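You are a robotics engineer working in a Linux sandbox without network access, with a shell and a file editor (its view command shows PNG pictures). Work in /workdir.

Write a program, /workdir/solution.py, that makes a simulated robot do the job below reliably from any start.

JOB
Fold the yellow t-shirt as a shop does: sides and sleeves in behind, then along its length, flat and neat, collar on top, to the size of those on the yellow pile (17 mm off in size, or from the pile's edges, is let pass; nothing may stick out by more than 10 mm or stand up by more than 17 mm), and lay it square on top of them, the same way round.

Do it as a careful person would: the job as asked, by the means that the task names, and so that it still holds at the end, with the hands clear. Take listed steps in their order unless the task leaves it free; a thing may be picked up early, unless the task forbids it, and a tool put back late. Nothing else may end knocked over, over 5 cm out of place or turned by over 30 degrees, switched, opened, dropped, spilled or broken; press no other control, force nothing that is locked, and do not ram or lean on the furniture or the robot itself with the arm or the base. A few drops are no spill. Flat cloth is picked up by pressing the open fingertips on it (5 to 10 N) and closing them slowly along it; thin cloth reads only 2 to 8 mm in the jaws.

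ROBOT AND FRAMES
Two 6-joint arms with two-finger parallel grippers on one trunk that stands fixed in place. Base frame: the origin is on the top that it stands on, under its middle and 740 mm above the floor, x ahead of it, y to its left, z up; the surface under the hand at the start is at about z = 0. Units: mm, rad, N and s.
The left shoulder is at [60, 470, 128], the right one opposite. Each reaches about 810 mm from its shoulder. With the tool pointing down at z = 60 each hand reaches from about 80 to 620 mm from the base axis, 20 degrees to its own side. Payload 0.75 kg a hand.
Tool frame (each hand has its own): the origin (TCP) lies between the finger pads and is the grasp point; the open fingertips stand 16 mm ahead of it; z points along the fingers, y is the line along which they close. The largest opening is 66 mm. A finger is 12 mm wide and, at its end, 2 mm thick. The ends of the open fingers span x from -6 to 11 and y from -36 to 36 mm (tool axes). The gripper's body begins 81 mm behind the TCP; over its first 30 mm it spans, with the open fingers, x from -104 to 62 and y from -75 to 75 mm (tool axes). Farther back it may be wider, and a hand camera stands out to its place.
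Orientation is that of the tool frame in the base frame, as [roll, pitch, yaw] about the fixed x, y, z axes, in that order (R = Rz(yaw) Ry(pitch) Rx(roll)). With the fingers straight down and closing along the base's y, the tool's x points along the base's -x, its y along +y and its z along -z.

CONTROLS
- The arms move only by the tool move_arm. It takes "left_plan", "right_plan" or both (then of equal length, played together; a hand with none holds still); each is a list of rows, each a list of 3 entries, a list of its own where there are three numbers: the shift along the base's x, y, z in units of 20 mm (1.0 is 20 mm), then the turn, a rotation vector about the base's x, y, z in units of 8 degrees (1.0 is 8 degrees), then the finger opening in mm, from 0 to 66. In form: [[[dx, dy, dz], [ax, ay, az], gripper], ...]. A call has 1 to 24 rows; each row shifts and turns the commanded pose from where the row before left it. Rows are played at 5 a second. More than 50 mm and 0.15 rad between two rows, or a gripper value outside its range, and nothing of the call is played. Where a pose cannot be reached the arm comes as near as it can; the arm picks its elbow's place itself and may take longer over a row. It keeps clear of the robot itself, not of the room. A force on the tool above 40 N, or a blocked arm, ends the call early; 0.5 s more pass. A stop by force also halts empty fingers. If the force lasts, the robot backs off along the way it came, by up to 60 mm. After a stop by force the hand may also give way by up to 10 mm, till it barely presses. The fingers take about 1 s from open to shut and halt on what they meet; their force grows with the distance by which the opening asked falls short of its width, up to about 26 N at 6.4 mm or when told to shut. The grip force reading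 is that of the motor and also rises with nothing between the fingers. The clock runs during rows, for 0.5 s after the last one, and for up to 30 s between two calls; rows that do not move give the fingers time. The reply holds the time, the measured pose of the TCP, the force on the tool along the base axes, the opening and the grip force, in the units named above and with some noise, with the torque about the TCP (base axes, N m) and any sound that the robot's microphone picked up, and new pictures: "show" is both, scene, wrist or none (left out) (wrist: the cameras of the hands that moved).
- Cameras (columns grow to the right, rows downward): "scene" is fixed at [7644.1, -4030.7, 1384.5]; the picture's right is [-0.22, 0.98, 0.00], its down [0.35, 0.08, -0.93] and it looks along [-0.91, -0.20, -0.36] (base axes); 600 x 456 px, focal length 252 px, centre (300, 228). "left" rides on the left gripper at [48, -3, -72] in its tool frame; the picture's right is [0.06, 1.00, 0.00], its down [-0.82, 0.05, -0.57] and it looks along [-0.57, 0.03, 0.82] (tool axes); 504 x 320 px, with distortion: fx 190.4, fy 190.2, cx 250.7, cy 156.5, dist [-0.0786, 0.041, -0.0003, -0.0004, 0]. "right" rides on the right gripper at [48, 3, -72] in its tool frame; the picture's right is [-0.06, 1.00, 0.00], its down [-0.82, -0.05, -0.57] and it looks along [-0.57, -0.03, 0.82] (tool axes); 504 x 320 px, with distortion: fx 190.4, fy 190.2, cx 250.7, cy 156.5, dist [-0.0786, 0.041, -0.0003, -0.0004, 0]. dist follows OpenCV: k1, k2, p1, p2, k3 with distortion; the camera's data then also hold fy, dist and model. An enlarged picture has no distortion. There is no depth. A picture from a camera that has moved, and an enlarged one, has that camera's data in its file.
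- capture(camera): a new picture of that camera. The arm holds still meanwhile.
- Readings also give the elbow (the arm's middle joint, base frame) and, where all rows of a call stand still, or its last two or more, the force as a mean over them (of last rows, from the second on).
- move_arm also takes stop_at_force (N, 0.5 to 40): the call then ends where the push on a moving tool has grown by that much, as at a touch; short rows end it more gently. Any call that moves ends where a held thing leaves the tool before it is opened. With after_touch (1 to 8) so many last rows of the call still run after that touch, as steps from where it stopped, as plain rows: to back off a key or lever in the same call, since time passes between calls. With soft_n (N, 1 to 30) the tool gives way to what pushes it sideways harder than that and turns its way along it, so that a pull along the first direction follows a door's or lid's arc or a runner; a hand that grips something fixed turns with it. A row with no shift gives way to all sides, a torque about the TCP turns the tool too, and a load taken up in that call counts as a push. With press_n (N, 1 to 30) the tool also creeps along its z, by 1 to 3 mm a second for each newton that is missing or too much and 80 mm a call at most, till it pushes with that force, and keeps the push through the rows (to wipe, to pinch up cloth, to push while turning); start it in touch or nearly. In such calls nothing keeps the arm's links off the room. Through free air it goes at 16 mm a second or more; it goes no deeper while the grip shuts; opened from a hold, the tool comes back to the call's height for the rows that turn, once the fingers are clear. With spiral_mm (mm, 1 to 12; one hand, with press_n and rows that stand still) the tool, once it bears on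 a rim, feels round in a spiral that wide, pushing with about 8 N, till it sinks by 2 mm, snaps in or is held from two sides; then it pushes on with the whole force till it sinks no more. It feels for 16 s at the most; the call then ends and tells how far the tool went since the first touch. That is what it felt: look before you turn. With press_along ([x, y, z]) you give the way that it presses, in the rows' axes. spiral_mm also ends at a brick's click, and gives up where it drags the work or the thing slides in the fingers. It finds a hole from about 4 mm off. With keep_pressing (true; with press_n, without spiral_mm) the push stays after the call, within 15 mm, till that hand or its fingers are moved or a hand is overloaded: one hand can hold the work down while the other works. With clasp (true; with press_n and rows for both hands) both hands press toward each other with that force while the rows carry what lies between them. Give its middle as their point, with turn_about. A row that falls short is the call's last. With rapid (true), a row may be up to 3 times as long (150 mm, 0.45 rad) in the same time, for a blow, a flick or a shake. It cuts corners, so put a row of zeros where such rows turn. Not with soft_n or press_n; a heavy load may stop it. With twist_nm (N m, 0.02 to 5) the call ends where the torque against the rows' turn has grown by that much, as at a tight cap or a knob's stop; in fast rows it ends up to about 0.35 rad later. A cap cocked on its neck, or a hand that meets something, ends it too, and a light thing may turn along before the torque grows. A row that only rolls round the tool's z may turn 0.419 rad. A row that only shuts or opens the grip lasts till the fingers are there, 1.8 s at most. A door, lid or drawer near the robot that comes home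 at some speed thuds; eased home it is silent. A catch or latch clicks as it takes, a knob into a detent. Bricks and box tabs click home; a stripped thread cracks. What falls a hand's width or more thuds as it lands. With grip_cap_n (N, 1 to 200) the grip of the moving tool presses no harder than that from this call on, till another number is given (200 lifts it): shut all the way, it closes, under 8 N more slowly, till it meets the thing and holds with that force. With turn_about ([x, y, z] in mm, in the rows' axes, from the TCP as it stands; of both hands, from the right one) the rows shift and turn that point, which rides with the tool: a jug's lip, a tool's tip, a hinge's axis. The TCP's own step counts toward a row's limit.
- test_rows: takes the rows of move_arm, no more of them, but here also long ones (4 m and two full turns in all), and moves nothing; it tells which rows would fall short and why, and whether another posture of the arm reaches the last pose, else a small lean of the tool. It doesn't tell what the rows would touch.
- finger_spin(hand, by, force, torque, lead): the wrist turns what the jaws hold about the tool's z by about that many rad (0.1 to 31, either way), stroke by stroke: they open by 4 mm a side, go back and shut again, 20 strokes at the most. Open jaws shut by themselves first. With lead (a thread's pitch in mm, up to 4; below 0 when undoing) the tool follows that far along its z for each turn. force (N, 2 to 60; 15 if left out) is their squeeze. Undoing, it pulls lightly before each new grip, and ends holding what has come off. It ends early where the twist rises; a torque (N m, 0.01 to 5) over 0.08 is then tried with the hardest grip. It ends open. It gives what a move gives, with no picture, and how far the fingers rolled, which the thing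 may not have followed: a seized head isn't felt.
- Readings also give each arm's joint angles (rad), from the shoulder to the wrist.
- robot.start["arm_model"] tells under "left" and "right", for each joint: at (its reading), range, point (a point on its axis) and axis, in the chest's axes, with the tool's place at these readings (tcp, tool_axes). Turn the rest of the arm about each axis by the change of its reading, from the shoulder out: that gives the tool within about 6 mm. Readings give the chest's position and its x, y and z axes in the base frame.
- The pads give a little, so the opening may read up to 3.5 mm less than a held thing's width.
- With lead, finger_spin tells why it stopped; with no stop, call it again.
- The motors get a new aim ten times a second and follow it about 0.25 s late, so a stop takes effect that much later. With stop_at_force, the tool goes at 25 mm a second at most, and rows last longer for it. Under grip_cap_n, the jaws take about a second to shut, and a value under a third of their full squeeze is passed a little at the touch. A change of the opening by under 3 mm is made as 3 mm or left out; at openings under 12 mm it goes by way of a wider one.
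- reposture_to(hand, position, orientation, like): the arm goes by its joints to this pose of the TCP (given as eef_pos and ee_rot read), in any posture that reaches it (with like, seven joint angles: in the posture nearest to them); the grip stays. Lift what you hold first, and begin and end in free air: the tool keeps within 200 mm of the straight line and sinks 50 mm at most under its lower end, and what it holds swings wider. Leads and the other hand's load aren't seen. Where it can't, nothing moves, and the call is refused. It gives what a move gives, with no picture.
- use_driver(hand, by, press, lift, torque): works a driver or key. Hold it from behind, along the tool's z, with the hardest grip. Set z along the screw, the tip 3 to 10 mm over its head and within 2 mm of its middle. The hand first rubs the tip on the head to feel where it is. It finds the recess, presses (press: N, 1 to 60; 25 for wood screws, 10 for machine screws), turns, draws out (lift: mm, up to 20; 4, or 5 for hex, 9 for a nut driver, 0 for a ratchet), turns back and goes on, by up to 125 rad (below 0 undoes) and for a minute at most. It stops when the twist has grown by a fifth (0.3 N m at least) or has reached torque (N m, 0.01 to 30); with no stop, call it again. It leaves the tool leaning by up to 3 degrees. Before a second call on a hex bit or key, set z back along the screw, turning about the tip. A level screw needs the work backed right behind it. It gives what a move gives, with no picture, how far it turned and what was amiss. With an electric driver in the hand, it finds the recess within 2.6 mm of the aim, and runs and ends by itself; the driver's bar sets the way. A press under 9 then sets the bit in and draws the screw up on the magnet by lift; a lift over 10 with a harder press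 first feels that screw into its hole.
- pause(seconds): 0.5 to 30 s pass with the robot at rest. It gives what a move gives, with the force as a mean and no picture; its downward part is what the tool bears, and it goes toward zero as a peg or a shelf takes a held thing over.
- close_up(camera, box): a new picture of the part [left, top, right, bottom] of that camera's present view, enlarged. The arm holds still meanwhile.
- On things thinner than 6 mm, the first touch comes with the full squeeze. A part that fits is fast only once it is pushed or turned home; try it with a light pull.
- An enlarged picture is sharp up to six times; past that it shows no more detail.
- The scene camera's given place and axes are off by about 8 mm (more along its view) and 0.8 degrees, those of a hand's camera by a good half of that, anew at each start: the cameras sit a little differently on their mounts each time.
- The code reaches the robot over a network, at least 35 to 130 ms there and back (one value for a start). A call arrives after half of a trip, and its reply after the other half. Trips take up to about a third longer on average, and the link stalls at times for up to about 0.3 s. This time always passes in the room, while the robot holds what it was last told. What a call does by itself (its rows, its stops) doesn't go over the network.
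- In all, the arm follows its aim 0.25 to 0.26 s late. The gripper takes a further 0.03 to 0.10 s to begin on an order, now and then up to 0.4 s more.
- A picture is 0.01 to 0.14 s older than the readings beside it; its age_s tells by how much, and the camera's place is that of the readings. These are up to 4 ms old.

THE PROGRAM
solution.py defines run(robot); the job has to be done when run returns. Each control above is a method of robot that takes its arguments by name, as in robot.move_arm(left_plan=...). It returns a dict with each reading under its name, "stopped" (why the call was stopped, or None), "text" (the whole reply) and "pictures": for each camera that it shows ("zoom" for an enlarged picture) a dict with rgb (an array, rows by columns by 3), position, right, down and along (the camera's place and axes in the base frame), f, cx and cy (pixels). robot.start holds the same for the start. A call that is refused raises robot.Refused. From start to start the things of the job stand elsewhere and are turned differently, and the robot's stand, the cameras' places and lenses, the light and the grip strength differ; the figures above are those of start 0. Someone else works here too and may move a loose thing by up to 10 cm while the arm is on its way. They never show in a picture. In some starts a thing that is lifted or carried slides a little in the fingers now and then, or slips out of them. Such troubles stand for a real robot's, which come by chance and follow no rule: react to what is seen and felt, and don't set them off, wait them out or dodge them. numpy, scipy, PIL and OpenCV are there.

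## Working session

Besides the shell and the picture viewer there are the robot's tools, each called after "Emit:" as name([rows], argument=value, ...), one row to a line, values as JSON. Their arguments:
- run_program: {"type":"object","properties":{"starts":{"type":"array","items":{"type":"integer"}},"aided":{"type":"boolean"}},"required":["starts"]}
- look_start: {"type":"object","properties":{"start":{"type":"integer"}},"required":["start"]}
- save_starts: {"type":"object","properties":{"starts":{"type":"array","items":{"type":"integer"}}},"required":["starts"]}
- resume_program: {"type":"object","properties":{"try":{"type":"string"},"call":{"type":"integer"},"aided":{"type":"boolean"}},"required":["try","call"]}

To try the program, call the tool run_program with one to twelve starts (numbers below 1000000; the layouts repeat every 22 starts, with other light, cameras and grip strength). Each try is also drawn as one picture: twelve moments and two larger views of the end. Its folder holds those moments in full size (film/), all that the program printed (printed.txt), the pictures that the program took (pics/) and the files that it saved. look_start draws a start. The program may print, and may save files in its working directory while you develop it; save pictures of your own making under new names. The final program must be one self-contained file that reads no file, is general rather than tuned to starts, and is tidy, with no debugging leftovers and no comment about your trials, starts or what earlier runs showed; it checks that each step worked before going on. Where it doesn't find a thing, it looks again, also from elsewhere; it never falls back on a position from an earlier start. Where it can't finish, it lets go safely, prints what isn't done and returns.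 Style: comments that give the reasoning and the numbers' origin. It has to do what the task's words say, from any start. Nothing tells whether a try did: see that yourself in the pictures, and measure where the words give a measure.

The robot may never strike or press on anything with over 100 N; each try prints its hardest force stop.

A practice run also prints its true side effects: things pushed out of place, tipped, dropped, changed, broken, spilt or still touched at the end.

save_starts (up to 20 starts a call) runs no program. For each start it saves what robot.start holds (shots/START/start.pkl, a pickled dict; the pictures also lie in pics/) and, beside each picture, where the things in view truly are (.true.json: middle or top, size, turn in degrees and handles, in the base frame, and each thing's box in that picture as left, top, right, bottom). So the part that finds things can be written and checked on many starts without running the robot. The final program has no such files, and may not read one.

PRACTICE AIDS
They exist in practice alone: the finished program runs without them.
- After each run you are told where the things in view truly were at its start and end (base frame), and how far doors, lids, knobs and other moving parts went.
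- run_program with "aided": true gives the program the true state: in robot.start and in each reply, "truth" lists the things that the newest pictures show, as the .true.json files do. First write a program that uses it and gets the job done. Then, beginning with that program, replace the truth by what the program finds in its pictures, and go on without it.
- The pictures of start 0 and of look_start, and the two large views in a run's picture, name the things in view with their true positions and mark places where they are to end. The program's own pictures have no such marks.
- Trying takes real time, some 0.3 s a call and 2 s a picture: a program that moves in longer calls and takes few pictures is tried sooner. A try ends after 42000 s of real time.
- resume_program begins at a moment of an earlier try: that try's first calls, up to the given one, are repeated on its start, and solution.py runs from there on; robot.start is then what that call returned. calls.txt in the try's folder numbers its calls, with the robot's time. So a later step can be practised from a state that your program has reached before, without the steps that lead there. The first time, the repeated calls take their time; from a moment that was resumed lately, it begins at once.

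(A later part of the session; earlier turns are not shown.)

```bash
cd /workdir/dev && ls && wc -l p*.py x.py && cat p0_dev.py x.py build.sh
```

```text
build.sh
dryall.sh
e11.py
e12.py
e13.py
fake.py
fitk.py
fk.py
k13.py
keys.py
lib2.py
mont.py
off.py
old
p0_dev.py
p1_core.py
p2_see.py
p3_shape.py
p4_table.py
p5_hands.py
p6_spread.py
p7_fold.py
p8_stack.py
piles.json
res.py
sfm.py
states.py
t13.py
t14.py
t15.py
t16.py
t17.py
t18.py
t19.py
t20.py
t21.py
t22.py
t23.py
t24.py
t25.py
t26.py
t27.py
t30.py
t31.py
t32.py
t33.py
t34.py
t6.py
x.py
   52 p0_dev.py
  602 p1_core.py
  183 p2_see.py
  122 p3_shape.py
  191 p4_table.py
  215 p5_hands.py
  168 p6_spread.py
  186 p7_fold.py
   52 p8_stack.py
   34 x.py
 1805 total
import pickle, time
_LOG = []; _T0 = time.time(); _OUT = []
def NOTE(*a):
    import numpy as np
    with np.printoptions(suppress=True, linewidth=200, precision=2):
        _OUT.append(" ".join(str(x) for x in a))
def TRACE(arms, control, arguments, reply):
    import numpy as np
    r = arms.reading
    _LOG.append((control, {k: v for k, v in arguments.items()}, {k: v for k, v in reply.items() if k != "pictures"}))
    if control in ("capture", "close_up"): return
    s = f"#{len(_LOG)} t={r['time_s']} wall={time.time()-_T0:.0f} " + ",".join(k for k in arguments if "plan" not in k)
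    for h in ("left", "right"):
        if h + "_plan" in arguments:
            s += f" |{h[0]} n={len(arguments[h+'_plan'])} {arms.tip(h).round(1)} e={(arms.read_pose(h)[0]-forward(h,arms.goal[h])[0]).round(0)} w={r[h+'_width']} Fz={r[h+'_wrist_force'][2]}"
    if reply.get("stopped"): s += " STOPPED " + str(reply["stopped"])[:70]
    s += "".join(" SHORT " + str(v) for k, v in reply.items() if "out of reach" in k)
    NOTE(s)
_KEEP = {}
def KEEP(name, x): _KEEP[name] = x
def SHOW(name, rgb):
    import cv2, numpy as np
    cv2.imwrite(f"v_{name}.jpg", np.ascontiguousarray(np.clip(rgb, 0, 255).astype(np.uint8)[..., ::-1]), [1, 93])
def PACK(x):
    if isinstance(x, (list, tuple)): return [PACK(y) for y in x]
    if isinstance(x, dict): return {k: PACK(v) for k, v in x.items()}
    if type(x).__name__ == "View": return {"__view__": {**x.__dict__, "unhidden": None, "layers": None, "rgb": cv2.imencode(".jpg", x.rgb[..., ::-1], [1, 97, cv2.IMWRITE_JPEG_SAMPLING_FACTOR, cv2.IMWRITE_JPEG_SAMPLING_FACTOR_444])[1]}}
    return x
def DUMP():
    open("log.txt", "w").write("\n".join(_OUT) + "\n")
    pickle.dump((_LOG, PACK(_KEEP)), open("log.pkl", "wb"))
def TRUTH(arms, name="yellow t-shirt"):
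    for c, a, r in _LOG[::-1]:
        t = [x for x in r.get("truth") or [] if x["name"] == name]
        if t: return max(t, key=lambda x: x["centre"][2])
def CHECK(arms, paths):
    import numpy as np
    n = len(next(iter(paths.values())))
    J = [{h: paths[h][i] if h in paths else arms.joints(h) for h in HANDS} for i in range(n)]
    g = min(arm_gap(j) for j in J); p = min(pole_gap(h, j[h]) for j in J for h in paths); t = max(arms.intrusion(h, j[h]) for j in J for h in paths)
    m = min(min((j[h] - Q_MIN).min(), (Q_MAX - j[h]).min()) for j in J for h in paths)
    if g < 15 or p < 8 or t > 5 or m < -.03: NOTE(f"TIGHT arms {g:.0f} pole {p:.0f} intrusion {t:.0f} joints {m:.2f}")
def PEEK(arms, hands, what):
    _KEEP.setdefault("peek", []).extend([what, len(_LOG), arms.view(h, (126, 90, 378, 250))] for h in hands)
def FAKE(table, frame, what):
    if hasattr(table.arms.robot, "tex"): table.arms.robot.show(frame, what)
_STAGE = ["start"]
def STAGE(name): _STAGE[0] = name; NOTE("=====", name, "call", len(_LOG))
def SEEN(arms, views, shape, z):
    t = TRUTH(arms)
    _KEEP.setdefault("seen", []).append(dict(stage=_STAGE[0], call=len(_LOG), views=list(views), z=z, T=t, outline=shape.outline[::3]))
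    NOTE("seen", len(_KEEP["seen"]) - 1, _STAGE[0], "area", round(shape.area), "centre", shape.centre, *(["open", t["lies_open"], "top", t["top_z"], t["own_corners"], t["neck"]] if t else []))
def VARIANT_ZONES():
    hem, sleeve = (365, 450, .4, 87), (25, 190, -.2, 88)
    tidy = [hem, sleeve, (190, 365, 0, 84)]
    return [([hem, sleeve], tidy, 5), ([hem, (205, 250, 0, 81), sleeve], tidy, 5),
            ([(365, 450, .4, 83), (140, 200, .6, 80)], tidy, 5), ([sleeve, (235, 275, 0, 81), hem], tidy, 5)][_V[0]]
_V = [1]
def final(table, name):
    A, pile = table.arms, table.pile
    hand = min(HANDS, key=lambda h: np.linalg.norm(pile.origin - SHOULDER[h][:2]))
    stand_back(A, other(hand))
    views = table.look(pile.spots(10), 80, hands=[hand], rounds=1, enough=1)
    p, r = forward(hand, A.joints(hand))[:2]
    for s in (70, -70):
        q = inverse(hand, p + s * r[:, 1], r)
        if reachable(hand, p + s * r[:, 1], r) and pole_gap(hand, q) > 25 and A.clear({hand: q}):
            A.swing({hand: q}, rest=1); views += shoot(A, hand)
    KEEP(name, views); t = TRUTH(A); KEEP(name + "_T", t); KEEP("pile_T", TRUTH(A, "folded yellow t-shirt"))
    if t: NOTE(name, "top", t["top_z"], "local", pile.local(np.array(t["corners"])).round().tolist(), "own", pile.local(np.array(t["own_corners"])).round().tolist(), "neck", pile.local(np.array(t["neck"])))
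def run(robot):
    arms = Arms(robot); _V[0] = int(round(robot.start["left_eef_pos"][0] / 3)) % 4; NOTE("variant", _V[0])
    try:
        views = survey(arms)
        NOTE(calibrate(arms, views))
        table = Table(arms, views); NOTE("true pile", TRUTH(arms, "folded yellow t-shirt"))
        shirt, yoke = spread(table)
        shirt, frame = fold_sides(table, shirt, yoke)
        packet, frame = fold_length(table, shirt, frame)
        table.find_pile(); NOTE("true pile", TRUTH(arms, "folded yellow t-shirt"))
        stack(table, packet, frame)
        final(table, "final")
    except Trouble as trouble:
        NOTE("TROUBLE", trouble); print("Not done:", trouble)
    finally:
        DUMP()
#!/bin/bash
cd /workdir/dev; cat p0_dev.py p[1-8]_*.py "$@" > ../solution.py; python3 -m py_compile ../solution.py; rm -rf ../__pycache__
```

```bash
cd /workdir/dev && cat p1_core.py
```

```text
import itertools
import math

import cv2
import numpy as np
from scipy import ndimage, optimize
from scipy.spatial.transform import Rotation

# ---------------------------------------------------------------------------
# Kinematics.  Lengths and joint ranges are those of robot.start["arm_model"]:
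# an upper arm of 300 mm with a 60 mm crank, a forearm of 300 mm and 200 mm
# from the spherical wrist to the TCP.
# ---------------------------------------------------------------------------
HANDS = ("left", "right")
SHOULDER = {"left": np.array([60., 470., 128.]), "right": np.array([60., -470., 128.])}
UPPER, CRANK, FORE, HAND = 300., 60., 300., 200.
# The joint ranges less a margin; the elbow is also kept from stretching out
# and the wrist from its straight, singular place.
Q_MIN = np.array([-2.98, -1.75, 0.50, -2.9, 0.22, -2.95])
Q_MAX = np.array([2.98, 1.16, 3.00, 2.9, 2.12, 2.95])
WRIST_REACH = 590.   # from the shoulder, with the elbow still bent by 25 degrees
STIFFNESS = np.array([450e3] * 3 + [100e3] * 3)     # N mm for each rad
TIP = 16.        # the fingertips stand this far ahead of the TCP
OPEN = 66.
# The outline of the gripper's body where it begins, in the tool's axes.
SHELL = np.array([(x, y, -81.) for x in (-104, -20, 62) for y in (-75, 0, 75)])
# The robot's pole as balls (x, y, z, radius), as the hand cameras show it: a foot, and a tube that leans back by 20 degrees.
POLE = np.array([(0, 0, 20, 56), (0, 0, 70, 50)] + [(26 - 0.364 * z, 0, z, 23) for z in range(120, 860, 20)])
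DRAWN_IN = np.array([-0.55, 1.45, 0., 2.0, 0.])    # all joints but the waist: hand near, high and pointing down
UP = np.array([0., 0., 1.])
rad = math.radians


class Trouble(Exception):
    """A step could not be done; the message tells which."""


def rot_y(a):
    c, s = math.cos(a), math.sin(a)
    return np.array([[c, 0, s], [0, 1, 0], [-s, 0, c]])


def rot_z(a):
    c, s = math.cos(a), math.sin(a)
    return np.array([[c, -s, 0], [s, c, 0], [0, 0, 1]])


def rot(vector):
    return cv2.Rodrigues(np.asarray(vector, float))[0]


def rot_vector(matrix):
    return Rotation.from_matrix(matrix).as_rotvec()


def unit(v):
    v = np.asarray(v, float)
    return v / (np.linalg.norm(v) + 1e-12)


def wrap(a):
    return (a + math.pi) % (2 * math.pi) - math.pi


def heading(v):
    return math.atan2(v[1], v[0])


def towards(a):
    return np.array([math.cos(a), math.sin(a)])


def at(xy, z):
    return np.array([xy[0], xy[1], z], float)


def bearing(hand, p):
    """The direction from a hand's shoulder to a point."""
    return heading(np.asarray(p)[:2] - SHOULDER[hand][:2])


def tool(yaw, lean=(0., 0.)):
    """Fingers down and closing across `yaw`; then their tips are swung the way of `lean`, by its length."""
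    return rot([lean[1], -lean[0], 0.]) @ rot_z(yaw) @ np.diag([-1., 1., -1.])


def make_spot(xy, z, yaw, lean=(0., 0.)):
    """A spot is a place for the fingertips together with the tool's yaw and lean."""
    return np.array([xy[0], xy[1], z, yaw, lean[0], lean[1]], float)


def shifted(spot, xy=(0., 0.), z=0.):
    return spot + [xy[0], xy[1], z, 0, 0, 0]


def forward(hand, q):
    """TCP, tool axes, elbow and wrist at the six joint angles q."""
    r = rot_z(q[0]) @ rot_y(q[1])
    elbow = SHOULDER[hand] + r @ [CRANK, 0, UPPER]
    r = r @ rot_y(q[2])
    wrist = elbow + FORE * r[:, 2]
    r = r @ rot_z(q[3]) @ rot_y(q[4]) @ rot_z(q[5])
    return wrist + HAND * r[:, 2], r, elbow, wrist


def inverse(hand, p, r):
    """The elbow-up joint angles for a pose; out of reach, the elbow comes out straight."""
    w = np.asarray(p, float) - HAND * r[:, 2] - SHOULDER[hand]
    upper, crank = math.hypot(UPPER, CRANK), math.atan2(CRANK, UPPER)
    c = min(1., max(-1., (w @ w - upper ** 2 - FORE ** 2) / (2 * upper * FORE)))
    bend = math.acos(c)
    q0 = heading(w)
    q1 = math.atan2(math.hypot(w[0], w[1]), w[2]) - math.atan2(FORE * math.sin(bend), upper + FORE * c) - crank
    m = (rot_z(q0) @ rot_y(q1 + bend + crank)).T @ r
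    return np.array([q0, q1, bend + crank, math.atan2(m[1, 2], m[0, 2]),
                     math.acos(min(1., max(-1., m[2, 2]))), math.atan2(m[2, 1], -m[2, 0])])


def reachable(hand, p, r):
    q = inverse(hand, p, r)
    return bool(np.all(q > Q_MIN) and np.all(q < Q_MAX))


def posture(hand, spot):
    """Joint angles for a spot.  Where the reach asks for it, the fingers lean farther from the shoulder."""
    tip, lean, away = spot[:3], spot[4:], towards(bearing(hand, spot))
    for _ in range(25):
        r = tool(spot[3], lean)
        q = inverse(hand, tip - TIP * r[:, 2], r)
        stretch = np.linalg.norm(tip - (HAND + TIP) * r[:, 2] - SHOULDER[hand])
        lack = max((stretch - WRIST_REACH) / (HAND + TIP), q[4] - Q_MAX[4] + 0.01)
        if lack < 0.002 or lean @ away > rad(100):
            break
        lean = lean + 1.2 * lack * away
    return q


def angle_between(r0, r1):
    return math.acos(max(-1., min(1., (np.trace(r1 @ r0.T) - 1) / 2)))


def lag(q):
    """How far each joint trails its command, and how far it sags under it.

    Measured on slow moves: the friction band is some tenths of a degree, and at the shoulder
    both it and the sag grow with the arm's overhang.
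    """
    upper, fore = math.sin(q[1] + math.atan2(CRANK, UPPER)), math.sin(q[1] + q[2])
    load = upper + 0.6 * fore + 0.13 * math.sin(q[1] + q[2] + q[4])
    return (np.radians([0.2, 0.45 + 0.5 * abs(load), 0.52, 0.2, 0.27, 0.2]),
            np.radians([0, 1.1 * load - 0.64, 0.33, 0, 0, 0]))


def fingertips(hand, q):
    p, r = forward(hand, q)[:2]
    return p + TIP * r[:, 2]


def give(hand, q):
    """How the fingertips yield to a push, as a matrix in mm for each newton, from the joints' measured stiffness."""
    tip = fingertips(hand, q)
    levers = np.array([fingertips(hand, q + step) - tip for step in np.eye(6) / 1000]) * 1000
    return levers.T / STIFFNESS @ levers


def body(hand, q):
    """The arm as balls (x, y, z, radius): links of about 40 mm, and the gripper's wide body."""
    p, r, elbow, wrist = forward(hand, q)
    balls = [(*(elbow + (wrist - elbow) * t), 42) for t in (0, .25, .5, .75, 1)]
    return np.array(balls + [(*(p + r @ c), size) for c, size in (
        ((0, 0, -150), 55), ((0, 40, -100), 45), ((0, -40, -100), 45), ((-70, 0, -105), 42),
        ((45, 0, -85), 28), ((0, 0, -50), 38), ((0, 0, -5), 25))])


def pole_gap(hand, q, side=0):
    """Room between an arm and the pole; given a side (the sign of x), the arm may pass only there."""
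    balls = body(hand, q)
    apart = balls[:, None, :3] - POLE[:, :3]
    apart[..., 0] *= apart[..., 0] * side >= 0
    return (np.linalg.norm(apart, axis=2) - balls[:, 3:] - POLE[:, 3]).min()


def arm_gap(joints):
    """Room between the two arms."""
    a, b = (body(hand, joints[hand]) for hand in HANDS)
    return (np.linalg.norm(a[:, None, :3] - b[:, :3], axis=2) - a[:, 3:] - b[:, 3]).min()


def other(hand):
    return HANDS[hand == "left"]


# ---------------------------------------------------------------------------
# The two arms.  Poses given to and got from this class are true ones: the
# joint offsets found by calibrate() are taken into account both ways.
# ---------------------------------------------------------------------------
class Arms:
    def __init__(self, robot):
        self.robot = robot
        self.reading = robot.start
        self.offset = {h: np.zeros(6) for h in HANDS}     # true minus read joint angles
        self.mount = {h: np.zeros(6) for h in HANDS}      # the camera's turn and shift on its mount
        self.aim = {h: self.read_pose(h) for h in HANDS}  # the commanded pose, as it is read
        self.goal = {h: self.read_joints(h) for h in HANDS}   # where the joints are meant to be, as read
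        self.way = {h: np.zeros(6) for h in HANDS}        # the side of its friction band that each joint is on
        self.grip = {h: OPEN for h in HANDS}
        self.skyline = lambda points: np.zeros(len(points))   # heights to keep above, once the table is known
        self.side = 0                                     # the side of the pole on which the work lies
        self.spot = {}                                    # the last spot that each hand was sent to
        self.gain = {h: np.ones(3, np.float32) for h in HANDS}    # takes out each camera's colour cast

    def read_pose(self, hand):
        return (np.array(self.reading[hand + "_eef_pos"], float),
                Rotation.from_euler("xyz", self.reading[hand + "_ee_rot"]).as_matrix())

    def read_joints(self, hand):
        """Joint angles from the tool's pose, which is read finer than they are."""
        q = inverse(hand, *self.read_pose(hand))
        if q[2] < Q_MIN[2] - 0.1:     # near the stretch the pose tells little about the elbow
            q = np.delete(self.reading[hand + "_joint angles"], 2)
            q = q * ([-1, 1, 1, -1, 1, -1] if hand == "left" else 1)
        return q

    def joints(self, hand):
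        return self.goal[hand] + self.offset[hand]

    def tip(self, hand):
        """Where the fingertips are measured to be."""
        return fingertips(hand, self.read_joints(hand) + self.offset[hand])

    def width(self, hand):
        return self.reading[hand + "_width"]

    def call(self, control, **arguments):
        reply = getattr(self.robot, control)(**arguments)
        if "left_eef_pos" in reply:
            self.reading = reply
        TRACE(self, control, arguments, reply)  # DEV
        return reply

    def rows(self, hand, path, openings):
        """The rows for true joint angles, each led by the friction that the joints will meet."""
        here, rows = self.read_joints(hand), []
        for q, opening in zip(path, openings):
            q = self.goal[hand] = q - self.offset[hand]
            moving = np.abs(q - here) > rad(0.12)
            self.way[hand] = np.where(moving, np.sign(q - here), self.way[hand])
            here = np.where(moving, q, here)
            band, sag = lag(q)
            (p0, r0), (p, r) = self.aim[hand], forward(hand, q + self.way[hand] * band - sag)[:2]
            if opening > 0 and opening != self.grip[hand] and np.linalg.norm(p - p0) < 1.2:
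                # A row that only moves the fingers would wait for them, for seconds if they are hindered.
                p = p0 + [0, 0, 1.2 if p0[2] < p[2] else -1.2]
            rows.append([((p - p0) / 20).round(5).tolist(), (rot_vector(r @ r0.T) / rad(8)).round(5).tolist(),
                         float(opening)])
            self.aim[hand], self.grip[hand] = (p, r), float(opening)
        return rows

    def play(self, paths, grips=None, learn=0., **options):
        """Runs lists of true joint angles, one a row.  Returns False if the arms were stopped short.

        What is left of the error afterwards is put down, by the share `learn`, to the command being
        elsewhere than thought; so `learn` must be 0 where the hand is meant to press on something.
        """
        count = max(len(p) for p in paths.values())
        rows, parts = {}, np.ones(count)
        for hand, path in paths.items():
            q = np.array([self.joints(hand), *path])
            rows[hand] = self.rows(hand, path, np.broadcast_to((grips or {}).get(hand, self.grip[hand]), count))
            # A row is cut up if it is too long, or if it raises a stretched arm so fast that this reads as a push.
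            parts = np.max([parts, -np.diff(q[:, 1]) / np.where(q[:-1, 2] < 1, 0.12, 0.5),
                            [max(np.linalg.norm(r[0]) / 7.2, np.linalg.norm(r[1]) / 3.1) for r in rows[hand]]], axis=0)
        rows = {h: [[[x / n for x in shift], [x / n for x in turn], opening]
                    for (shift, turn, opening), n in zip(plan, map(math.ceil, parts)) for _ in range(n)]
                for h, plan in rows.items()}
        for first in range(0, int(np.ceil(parts).sum()), 24):
            plans = {h: plan[first:first + 24] for h, plan in rows.items()}
            rapid = any(np.linalg.norm(row[0]) > 2.48 or np.linalg.norm(row[1]) > 1.06   # a plain row's limits
                        for plan in plans.values() for row in plan)
            reply = self.call("move_arm", **{h + "_plan": plans[h] for h in plans}, **options,
                              **({"rapid": True} if rapid else {}))
            if reply["stopped"] or any("out of reach" in key for key in reply):
                for hand in paths:
                    self.aim[hand], self.goal[hand] = self.read_pose(hand), self.read_joints(hand)
                return False
        for hand in paths:
            (p, r), (p1, r1) = forward(hand, self.goal[hand])[:2], self.read_pose(hand)
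            self.aim[hand] = (self.aim[hand][0] + learn * np.clip(p1 - p, -15, 15),
                              rot(learn * rot_vector(r1 @ r.T)) @ self.aim[hand][1])
        return True

    def clear(self, goals, starts=None):
        """Whether a swing to these joint angles keeps off the pole, the other arm and what lies on the table."""
        starts = starts or {h: self.joints(h) for h in HANDS}
        ends = {**starts, **goals}
        # The way may be as tight as its ends are, but no tighter.
        floor = {h: min(forward(h, starts[h])[0][2], forward(h, ends[h])[0][2], 190) - 12 for h in goals}
        pole = {h: min(pole_gap(h, starts[h]), pole_gap(h, ends[h]), 30) - 4 for h in goals}
        apart = max(min(arm_gap(starts), arm_gap(ends), 70) - 4, 10)
        for t in np.linspace(0, 1, 16)[1:]:
            joints = {h: starts[h] + t * (ends[h] - starts[h]) for h in HANDS}
            if arm_gap(joints) < apart or any(pole_gap(h, joints[h]) < pole[h] or self.intrusion(h, joints[h]) > 25
                                              or forward(h, joints[h])[0][2] < floor[h] for h in goals):
                return False
        return True

    def intrusion(self, hand, q, headroom=0.):
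        """How deep the gripper's body, the wrist or the forearm would dip into what stands about.

        If headroom is asked for, the fingertips count too.
        """
        p, r, elbow, wrist = forward(hand, q)
        points = np.vstack([p + SHELL @ r.T, wrist - 50 * UP, (wrist + elbow) / 2 - 50 * UP]
                           + ([p + TIP * r[:, 2]] if headroom else []))
        return max(0., (self.skyline(points) + headroom - points[:, 2]).max())

    def swing(self, goals, rest=0, **options):
        """Goes to true joint angles along a straight line in joint space, in rapid rows of even length."""
        curves = {h: np.linspace(self.joints(h), q, 24) for h, q in goals.items()}
        spans = []
        for hand, curve in curves.items():
            poses = [forward(hand, q)[:2] for q in curve]
            spans.append([max(np.linalg.norm(b[0] - a[0]) / 100, angle_between(a[1], b[1]) / 0.33)
                          for a, b in zip(poses, poses[1:])])
        done = np.r_[0, np.cumsum(np.max(spans, axis=0) + 1e-9)]
        marks = np.r_[np.linspace(0, done[-1], math.ceil(done[-1]) + 1)[1:], [done[-1]] * rest]
< truncated lines 327-338 >
...    def detour(start):
            return {h: np.clip((start[h] + goals.get(h, drawn[h]) + drawn[h]) / 3 + dice.normal(0, 0.3, 6), Q_MIN, Q_MAX)
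                    for h in free}

        routes = itertools.chain(
            [[goals]], [[{h: goals[h]}, goals] for h in goals], [[{h: drawn[h]}, goals] for h in free],
            [[drawn, goals], [drawn, turned, goals]], ([detour(here), goals] for _ in range(150)))
        for route in routes:
            stands = list(itertools.accumulate(route, lambda a, b: {**a, **b}, initial=here))
            if all(self.clear(leg, stand) for leg, stand in zip(route, stands)):
                for leg in route[:-1]:
                    self.swing(leg)
                return self.swing(goals, **options)
        NOTE("NO CLEAR ROUTE", here, goals)  # DEV
        raise Trouble("the arms have no clear way")

    def view(self, hand, box=None):
        if box is None:
            return View(self, hand, self.call("capture", camera=hand)["pictures"][hand])
        return View(self, hand, self.call("close_up", camera=hand, box=[int(b) for b in box])["pictures"]["zoom"])


class Move:
    """Straight ways for the fingertips of one or both hands, strung together and then played at once."""

    def __init__(self, arms, hands):
        self.arms = arms
        self.paths, self.grips = {h: [] for h in hands}, {h: [] for h in hands}

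    def to(self, spots=None, step=36., grip=None, rows=1):
        """Adds rows of at most `step` mm, over which the opening changes evenly to `grip`."""
        starts, ends = {h: self.arms.spot[h] for h in self.paths}, {}
        for hand, start in starts.items():
            end = ends[hand] = np.array((spots or {}).get(hand, start))
            end[3] = start[3] + wrap(end[3] - start[3])
            turn = angle_between(*(forward(hand, posture(hand, s))[1] for s in (start, end)))
            rows = max(rows, math.ceil(np.linalg.norm(end[:3] - start[:3]) / step), math.ceil(turn / step * 300))
        for hand, start in starts.items():
            opening = (self.grips[hand] or [self.arms.grip[hand]])[-1]
            self.paths[hand] += [posture(hand, s) for s in np.linspace(start, ends[hand], rows + 1)[1:]]
            wanted = grip[hand] if isinstance(grip, dict) else opening if grip is None else grip
            self.grips[hand] += list(np.linspace(opening, wanted, rows + 1)[1:])
            self.arms.spot[hand] = ends[hand]
        return self

    def play(self, **options):
        arms = self.arms
        CHECK(arms, self.paths)  # DEV
        if arms.play(self.paths, self.grips, **options):
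            return True
        for hand in self.paths:
            # Stopped on the way: go on from where the hand is.
            r = forward(hand, arms.joints(hand))[1]
            lean = unit(r[:2, 2]) * math.acos(max(-1., min(1., -r[2, 2])))
            tip = arms.tip(hand)
            arms.spot[hand] = make_spot(tip, tip[2], heading((tool(0, lean).T @ r)[:2, 0] * [1, -1]), lean)
        return False


class View:
    """A hand camera's picture, with the joint angles that it was taken at."""

    def __init__(self, arms, hand, picture):
        self.hand, self.rgb = hand, np.asarray(picture["rgb"])
        self.offset, self.mount = arms.offset[hand], arms.mount[hand]    # shared: calibrate() fills them in
        self.joints = arms.read_joints(hand)
        self.fellow = arms.joints(other(hand))
        self.gain, self.unhidden, self.layers = arms.gain[hand], None, None
        self.k = np.array([[picture["f"], 0, picture["cx"] - .5],
                           [0, picture.get("fy", picture["f"]), picture["cy"] - .5], [0, 0, 1]])
        self.dist = np.array(picture.get("dist", np.zeros(5)), float)
        p, r = arms.read_pose(hand)
        axes = Rotation.from_matrix(np.array([picture[a] for a in ("right", "down", "along")]).T).as_matrix()
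        self.seat = r.T @ (np.array(picture["position"]) - p), r.T @ axes

    def camera(self, errors=None):
        """The camera's true place and axes."""
        offset, mount = (self.offset, self.mount) if errors is None else (errors[:6], errors[6:])
        p, r = forward(self.hand, self.joints + offset)[:2]
        return p + r @ (self.seat[0] + 1000 * mount[3:]), r @ rot(mount[:3]) @ self.seat[1]

    def rays(self, pixels):
        """Unit rays in the camera's axes."""
        n = cv2.undistortPointsIter(np.asarray(pixels, float).reshape(-1, 1, 2), self.k, self.dist,
                                    None, None, (3, 20, 1e-6))[:, 0]
        n = np.c_[n, np.ones(len(n))]
        return n / np.linalg.norm(n, axis=1, keepdims=True)

    def project(self, points):
        """Pixels of points in the base frame; those behind the camera land outside the picture."""
        c, r = self.camera()
        v = (np.asarray(points, np.float32) - c.astype(np.float32)) @ r.astype(np.float32)
        n = v[..., :2] / np.maximum(v[..., 2:], 1e-3)
        r2 = np.minimum((n * n).sum(-1, keepdims=True), 9)
        n = n * (1 + self.dist[0] * r2 + self.dist[1] * r2 * r2)
        return np.clip(n * np.diag(self.k)[:2] + self.k[:2, 2], -99, 999).astype(np.float32)

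    def free(self):
        """The pixels that the hand's own open fingers don't hide."""
        columns, rows = np.meshgrid(np.arange(0, self.rgb.shape[1], 4) + 1.5, np.arange(0, self.rgb.shape[0], 4) + 1.5)
        d = self.rays(np.c_[columns.ravel(), rows.ravel()]) @ (rot(self.mount[:3]) @ self.seat[1]).T
        eye = self.seat[0] + 1000 * self.mount[3:]
        # Each finger is a wedge: where a ray crosses the planes |y| = const of the finger,
        # it must pass ahead of the tip or beside the finger's flank, which widens backwards.
        hidden = np.zeros(len(d), bool)
        for y in (28, 33, 38, 46, 56, 68):
            t = (np.sign(d[:, 1]) * y - eye[1]) / np.where(np.abs(d[:, 1]) < 1e-6, 1e-6, d[:, 1])
            x, z = eye[0] + t * d[:, 0], eye[2] + t * d[:, 2]
            back = TIP - z
            hidden |= (back > max(-8, 2.2 * (y - 42))) & (x < 14 + 0.16 * back)
        hidden = cv2.resize(hidden.reshape(rows.shape).astype(np.uint8), None, fx=4, fy=4, interpolation=cv2.INTER_NEAREST)
        return hidden[:self.rgb.shape[0], :self.rgb.shape[1]] == 0

    def blot(self, mask, points):
        """Clears the part of a mask that a convex body covers."""
        c, r = self.camera()
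        v = (points - c) @ r
        ahead = v[:, 2] > 0.35 * np.linalg.norm(v, axis=1)
        if ahead.sum() > 2:
            v = v[ahead, :2] / v[ahead, 2:]
            r2 = (v * v).sum(1, keepdims=True)
            pixels = v * (1 + self.dist[0] * r2 + self.dist[1] * r2 * r2) * np.diag(self.k)[:2] + self.k[:2, 2]
            cv2.fillConvexPoly(mask, cv2.convexHull(pixels.round().astype(np.int32)), 0)

    def usable(self, bodies=()):
        """A weight for each pixel: 0 where the robot or one of the convex bodies is in the way, 1 well clear."""
        if self.unhidden is None:
            self.unhidden = self.free().astype(np.uint8)
            ball = np.array([unit(d) for d in itertools.product((-1, 0, 1), repeat=3)])
            for *centre, radius in [*body(other(self.hand), self.fellow), *POLE]:
                self.blot(self.unhidden, centre + ball * (radius + 12))
        mask = self.unhidden.copy()
        for points in bodies:
            self.blot(mask, points)
        mask = cv2.copyMakeBorder(mask, 1, 1, 1, 1, cv2.BORDER_CONSTANT)
        return np.minimum(cv2.distanceTransform(mask, cv2.DIST_L2, 3)[1:-1, 1:-1] / 12, 1)


# ---------------------------------------------------------------------------
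# Calibration.  The readings come from the motors, and each joint truly stands
# up to a few degrees from its reading.  These offsets and the cameras' seats
# are found by a bundle adjustment over pictures of the room.
# ---------------------------------------------------------------------------
def find_tracks(views):
    """Lists of (view, unit ray) for room features that several views show."""
    sift = cv2.SIFT_create(nfeatures=1500, contrastThreshold=0.01)
    rays, codes = [], []
    for view in views:
        grey = cv2.resize(cv2.cvtColor(view.rgb, cv2.COLOR_RGB2GRAY), None, fx=2, fy=2, interpolation=cv2.INTER_CUBIC)
        points, code = sift.detectAndCompute(grey, cv2.resize(view.free().astype(np.uint8), None, fx=2, fy=2))
        if len(points) < 2:
            points, code = [cv2.KeyPoint(0, 0, 1)] * 2, np.ones((2, 128), np.float32)
        # Back to the small picture's pixels; SIFT's own doubling adds a quarter of a large one.
        rays.append(view.rays(np.array([p.pt for p in points]) / 2 - 0.375))
        codes.append(np.sqrt(code / (code.sum(1, keepdims=True) + 1e-6)))
    cameras = [view.camera() for view in views]
    parent = {}

    def root(key):
        while parent.setdefault(key, key) != key:
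            key = parent[key]
        return key

    for i, (ci, ri) in enumerate(cameras):
        for j, (cj, rj) in enumerate(cameras[:i]):
            # The uncalibrated poses are good to some 8 degrees, which already rules out most pairings.
            gap = np.abs((rays[i] @ ri.T) @ np.cross(unit(ci - cj), rays[j] @ rj.T).T)
            cost = np.where(gap < 0.15, 2 - 2 * codes[i] @ codes[j].T, 2)
            best = cost.argmin(1)
            two = np.partition(cost, 1, axis=1)
            a = np.flatnonzero((two[:, 0] < 0.6 * two[:, 1]) & (two[:, 0] < 0.3))
            if len(a) < 12:
                continue
            b = best[a]
            _, good = cv2.findEssentialMat(rays[i][a, :2] / rays[i][a, 2:], rays[j][b, :2] / rays[j][b, 2:],
                                           np.eye(3), cv2.RANSAC, 0.99, 0.004)
            if good is not None and good.sum() >= 10:
                for x, y in zip(a[good[:, 0] > 0], b[good[:, 0] > 0]):
                    parent[root((i, x))] = root((j, y))
    groups = {}
    for key in list(parent):
        groups.setdefault(root(key), []).append(key)
    return [[(i, rays[i][x]) for i, x in group] for group in groups.values()
            if len({i for i, _ in group}) == len(group) >= 3]


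def calibrate(arms, views):
    """Sets the arms' offsets.  Returns how many sightings agree with them, for each hand."""
    tracks = find_tracks(views)
    if len(tracks) < 30:
        return dict.fromkeys(HANDS, 0)
    seen_by = np.array([i for t in tracks for i, _ in t])
    seen = np.array([ray for t in tracks for _, ray in t])
    point = np.repeat(np.arange(len(tracks)), [len(t) for t in tracks])
    side = np.array([HANDS.index(v.hand) for v in views])[seen_by]
    # A point is a direction from its first view and an inverse distance, so far walls do no harm.
    first = [views[t[0][0]].camera() for t in tracks]
    anchor = np.array([c for c, _ in first])
    ahead = np.array([r @ t[0][1] for (_, r), t in zip(first, tracks)])
    across = np.cross(ahead, [.3, .2, .9])
    across /= np.linalg.norm(across, axis=1, keepdims=True)
    third = np.cross(ahead, across)

    def place(errors):
        cameras = [v.camera(errors[HANDS.index(v.hand)]) for v in views]
        return np.array([c for c, _ in cameras])[seen_by], np.array([r for _, r in cameras])[seen_by]

    def misses(cameras, points):
        d = (ahead + points[:, :1] * across + points[:, 1:2] * third)[point]
        d = np.einsum("nji,nj->ni", cameras[1], d + points[point, 2:] * (anchor[point] - cameras[0]) / 1000)
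        return (d / np.linalg.norm(d, axis=1, keepdims=True) - seen) * views[0].k[0, 0]

    # Expected sizes (rad, m): joints near the hand are off the most; the mount by 0.5 degrees and 4 mm.
    spread = np.r_[np.radians([1.2, .4, .4, 2.5, 2.5, 2.5]), [rad(.4)] * 3, [.004] * 3]
    prior = np.tile((0.5 / spread) ** 2, 2)
    errors, points = np.zeros((2, 12)), np.tile([0, 0, .7], (len(tracks), 1))
    for sweep in range(26):
        cameras = place(errors)
        miss = misses(cameras, points)
        size = np.linalg.norm(miss, axis=1)
        weight = 1 / (1 + (size / max(.4, 20 * .75 ** sweep)) ** 2)
        by_arm = np.zeros((len(miss), 3, 24))
        for k, e in enumerate(np.eye(12) * 1e-6):
            by_arm[np.arange(len(miss)), :, 12 * side + k] = (misses(place(errors + e), points) - miss) / 1e-6
        by_point = np.stack([(misses(cameras, points + e) - miss) / 1e-6 for e in np.eye(3) * 1e-6], 2)
        weighed = (by_point * weight[:, None, None]).transpose(0, 2, 1)
        starts = np.flatnonzero(np.diff(point, prepend=-1))
        own = np.linalg.inv(np.add.reduceat(weighed @ by_point, starts) + .3 * np.eye(3))
        mixed = np.add.reduceat(weighed @ by_arm, starts)
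        pull = np.add.reduceat(weighed @ miss[:, :, None], starts)
        flat = by_arm.reshape(-1, 24)
        flat_weighed = flat * np.repeat(weight, 3)[:, None]
        normal = flat_weighed.T @ flat - mixed.reshape(-1, 24).T @ (own @ mixed).reshape(-1, 24) + np.diag(prior)
        slope = flat_weighed.T @ miss.ravel() - mixed.reshape(-1, 24).T @ (own @ pull).ravel() + prior * errors.ravel()
        change = -np.linalg.solve(normal, slope) * (sweep > 1)
        errors += change.reshape(2, 12)
        points -= (own @ (pull + mixed @ change[:, None]))[:, :, 0]
        points[:, 2] = np.clip(points[:, 2], .02, 15)
    for k, hand in enumerate(HANDS):
        arms.offset[hand][:], arms.mount[hand][:] = errors[k, :6], errors[k, 6:]
    NOTE("cal", np.degrees(errors[:, :9]).round(2), (errors[:, 9:] * 1000).round(1), "sd", np.degrees(.3 * np.sqrt(np.diag(np.linalg.inv(normal)))).reshape(2, 12)[:, :6].round(2), "n", len(size), np.median(size))  # DEV
    return {hand: int(((size < 1) & (side == k)).sum()) for k, hand in enumerate(HANDS)}


# The survey, for the left hand (the right one's is its mirror image): TCP, heading and lean of the
# fingers, and the turn about them, in degrees.  In the first five the hand is near the middle, so both
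# cameras get to see the same things from the same place, which ties the two waists together.
SURVEY = [((330, 60, 330), 0, 50, 0), ((340, 10, 300), -25, 35, 20), ((360, 40, 260), 25, 35, -15),
          ((320, 60, 250), 0, 15, 0), ((400, 60, 360), 0, 70, 0), ((370, 200, 340), -10, 55, 35),
          ((360, 340, 330), -20, 62, -30), ((300, 380, 400), -50, 45, 0), ((230, 330, 260), -70, 48, -35),
          ((250, 320, 230), -45, 25, 45), ((340, 330, 230), -5, 45, 0), ((350, 190, 300), -30, 45, -25)]


def survey(arms):
    """Takes both hands through the survey, half a round apart, and returns their pictures."""
    views = []
    for k in range(len(SURVEY)):
        goals = {}
        for hand, sign, shift in (("left", 1, 6), ("right", -1, 11)):
            p, yaw, lean, spin = SURVEY[(k + shift) % len(SURVEY)]
            goals[hand] = inverse(hand, np.multiply(p, [1, sign, 1]),
                                  tool(sign * rad(yaw), rad(lean) * towards(sign * rad(yaw))) @ rot_z(sign * rad(spin)))
        arms.swing(goals, rest=2)
        views += [arms.view(hand) for hand in HANDS]
    return views
```

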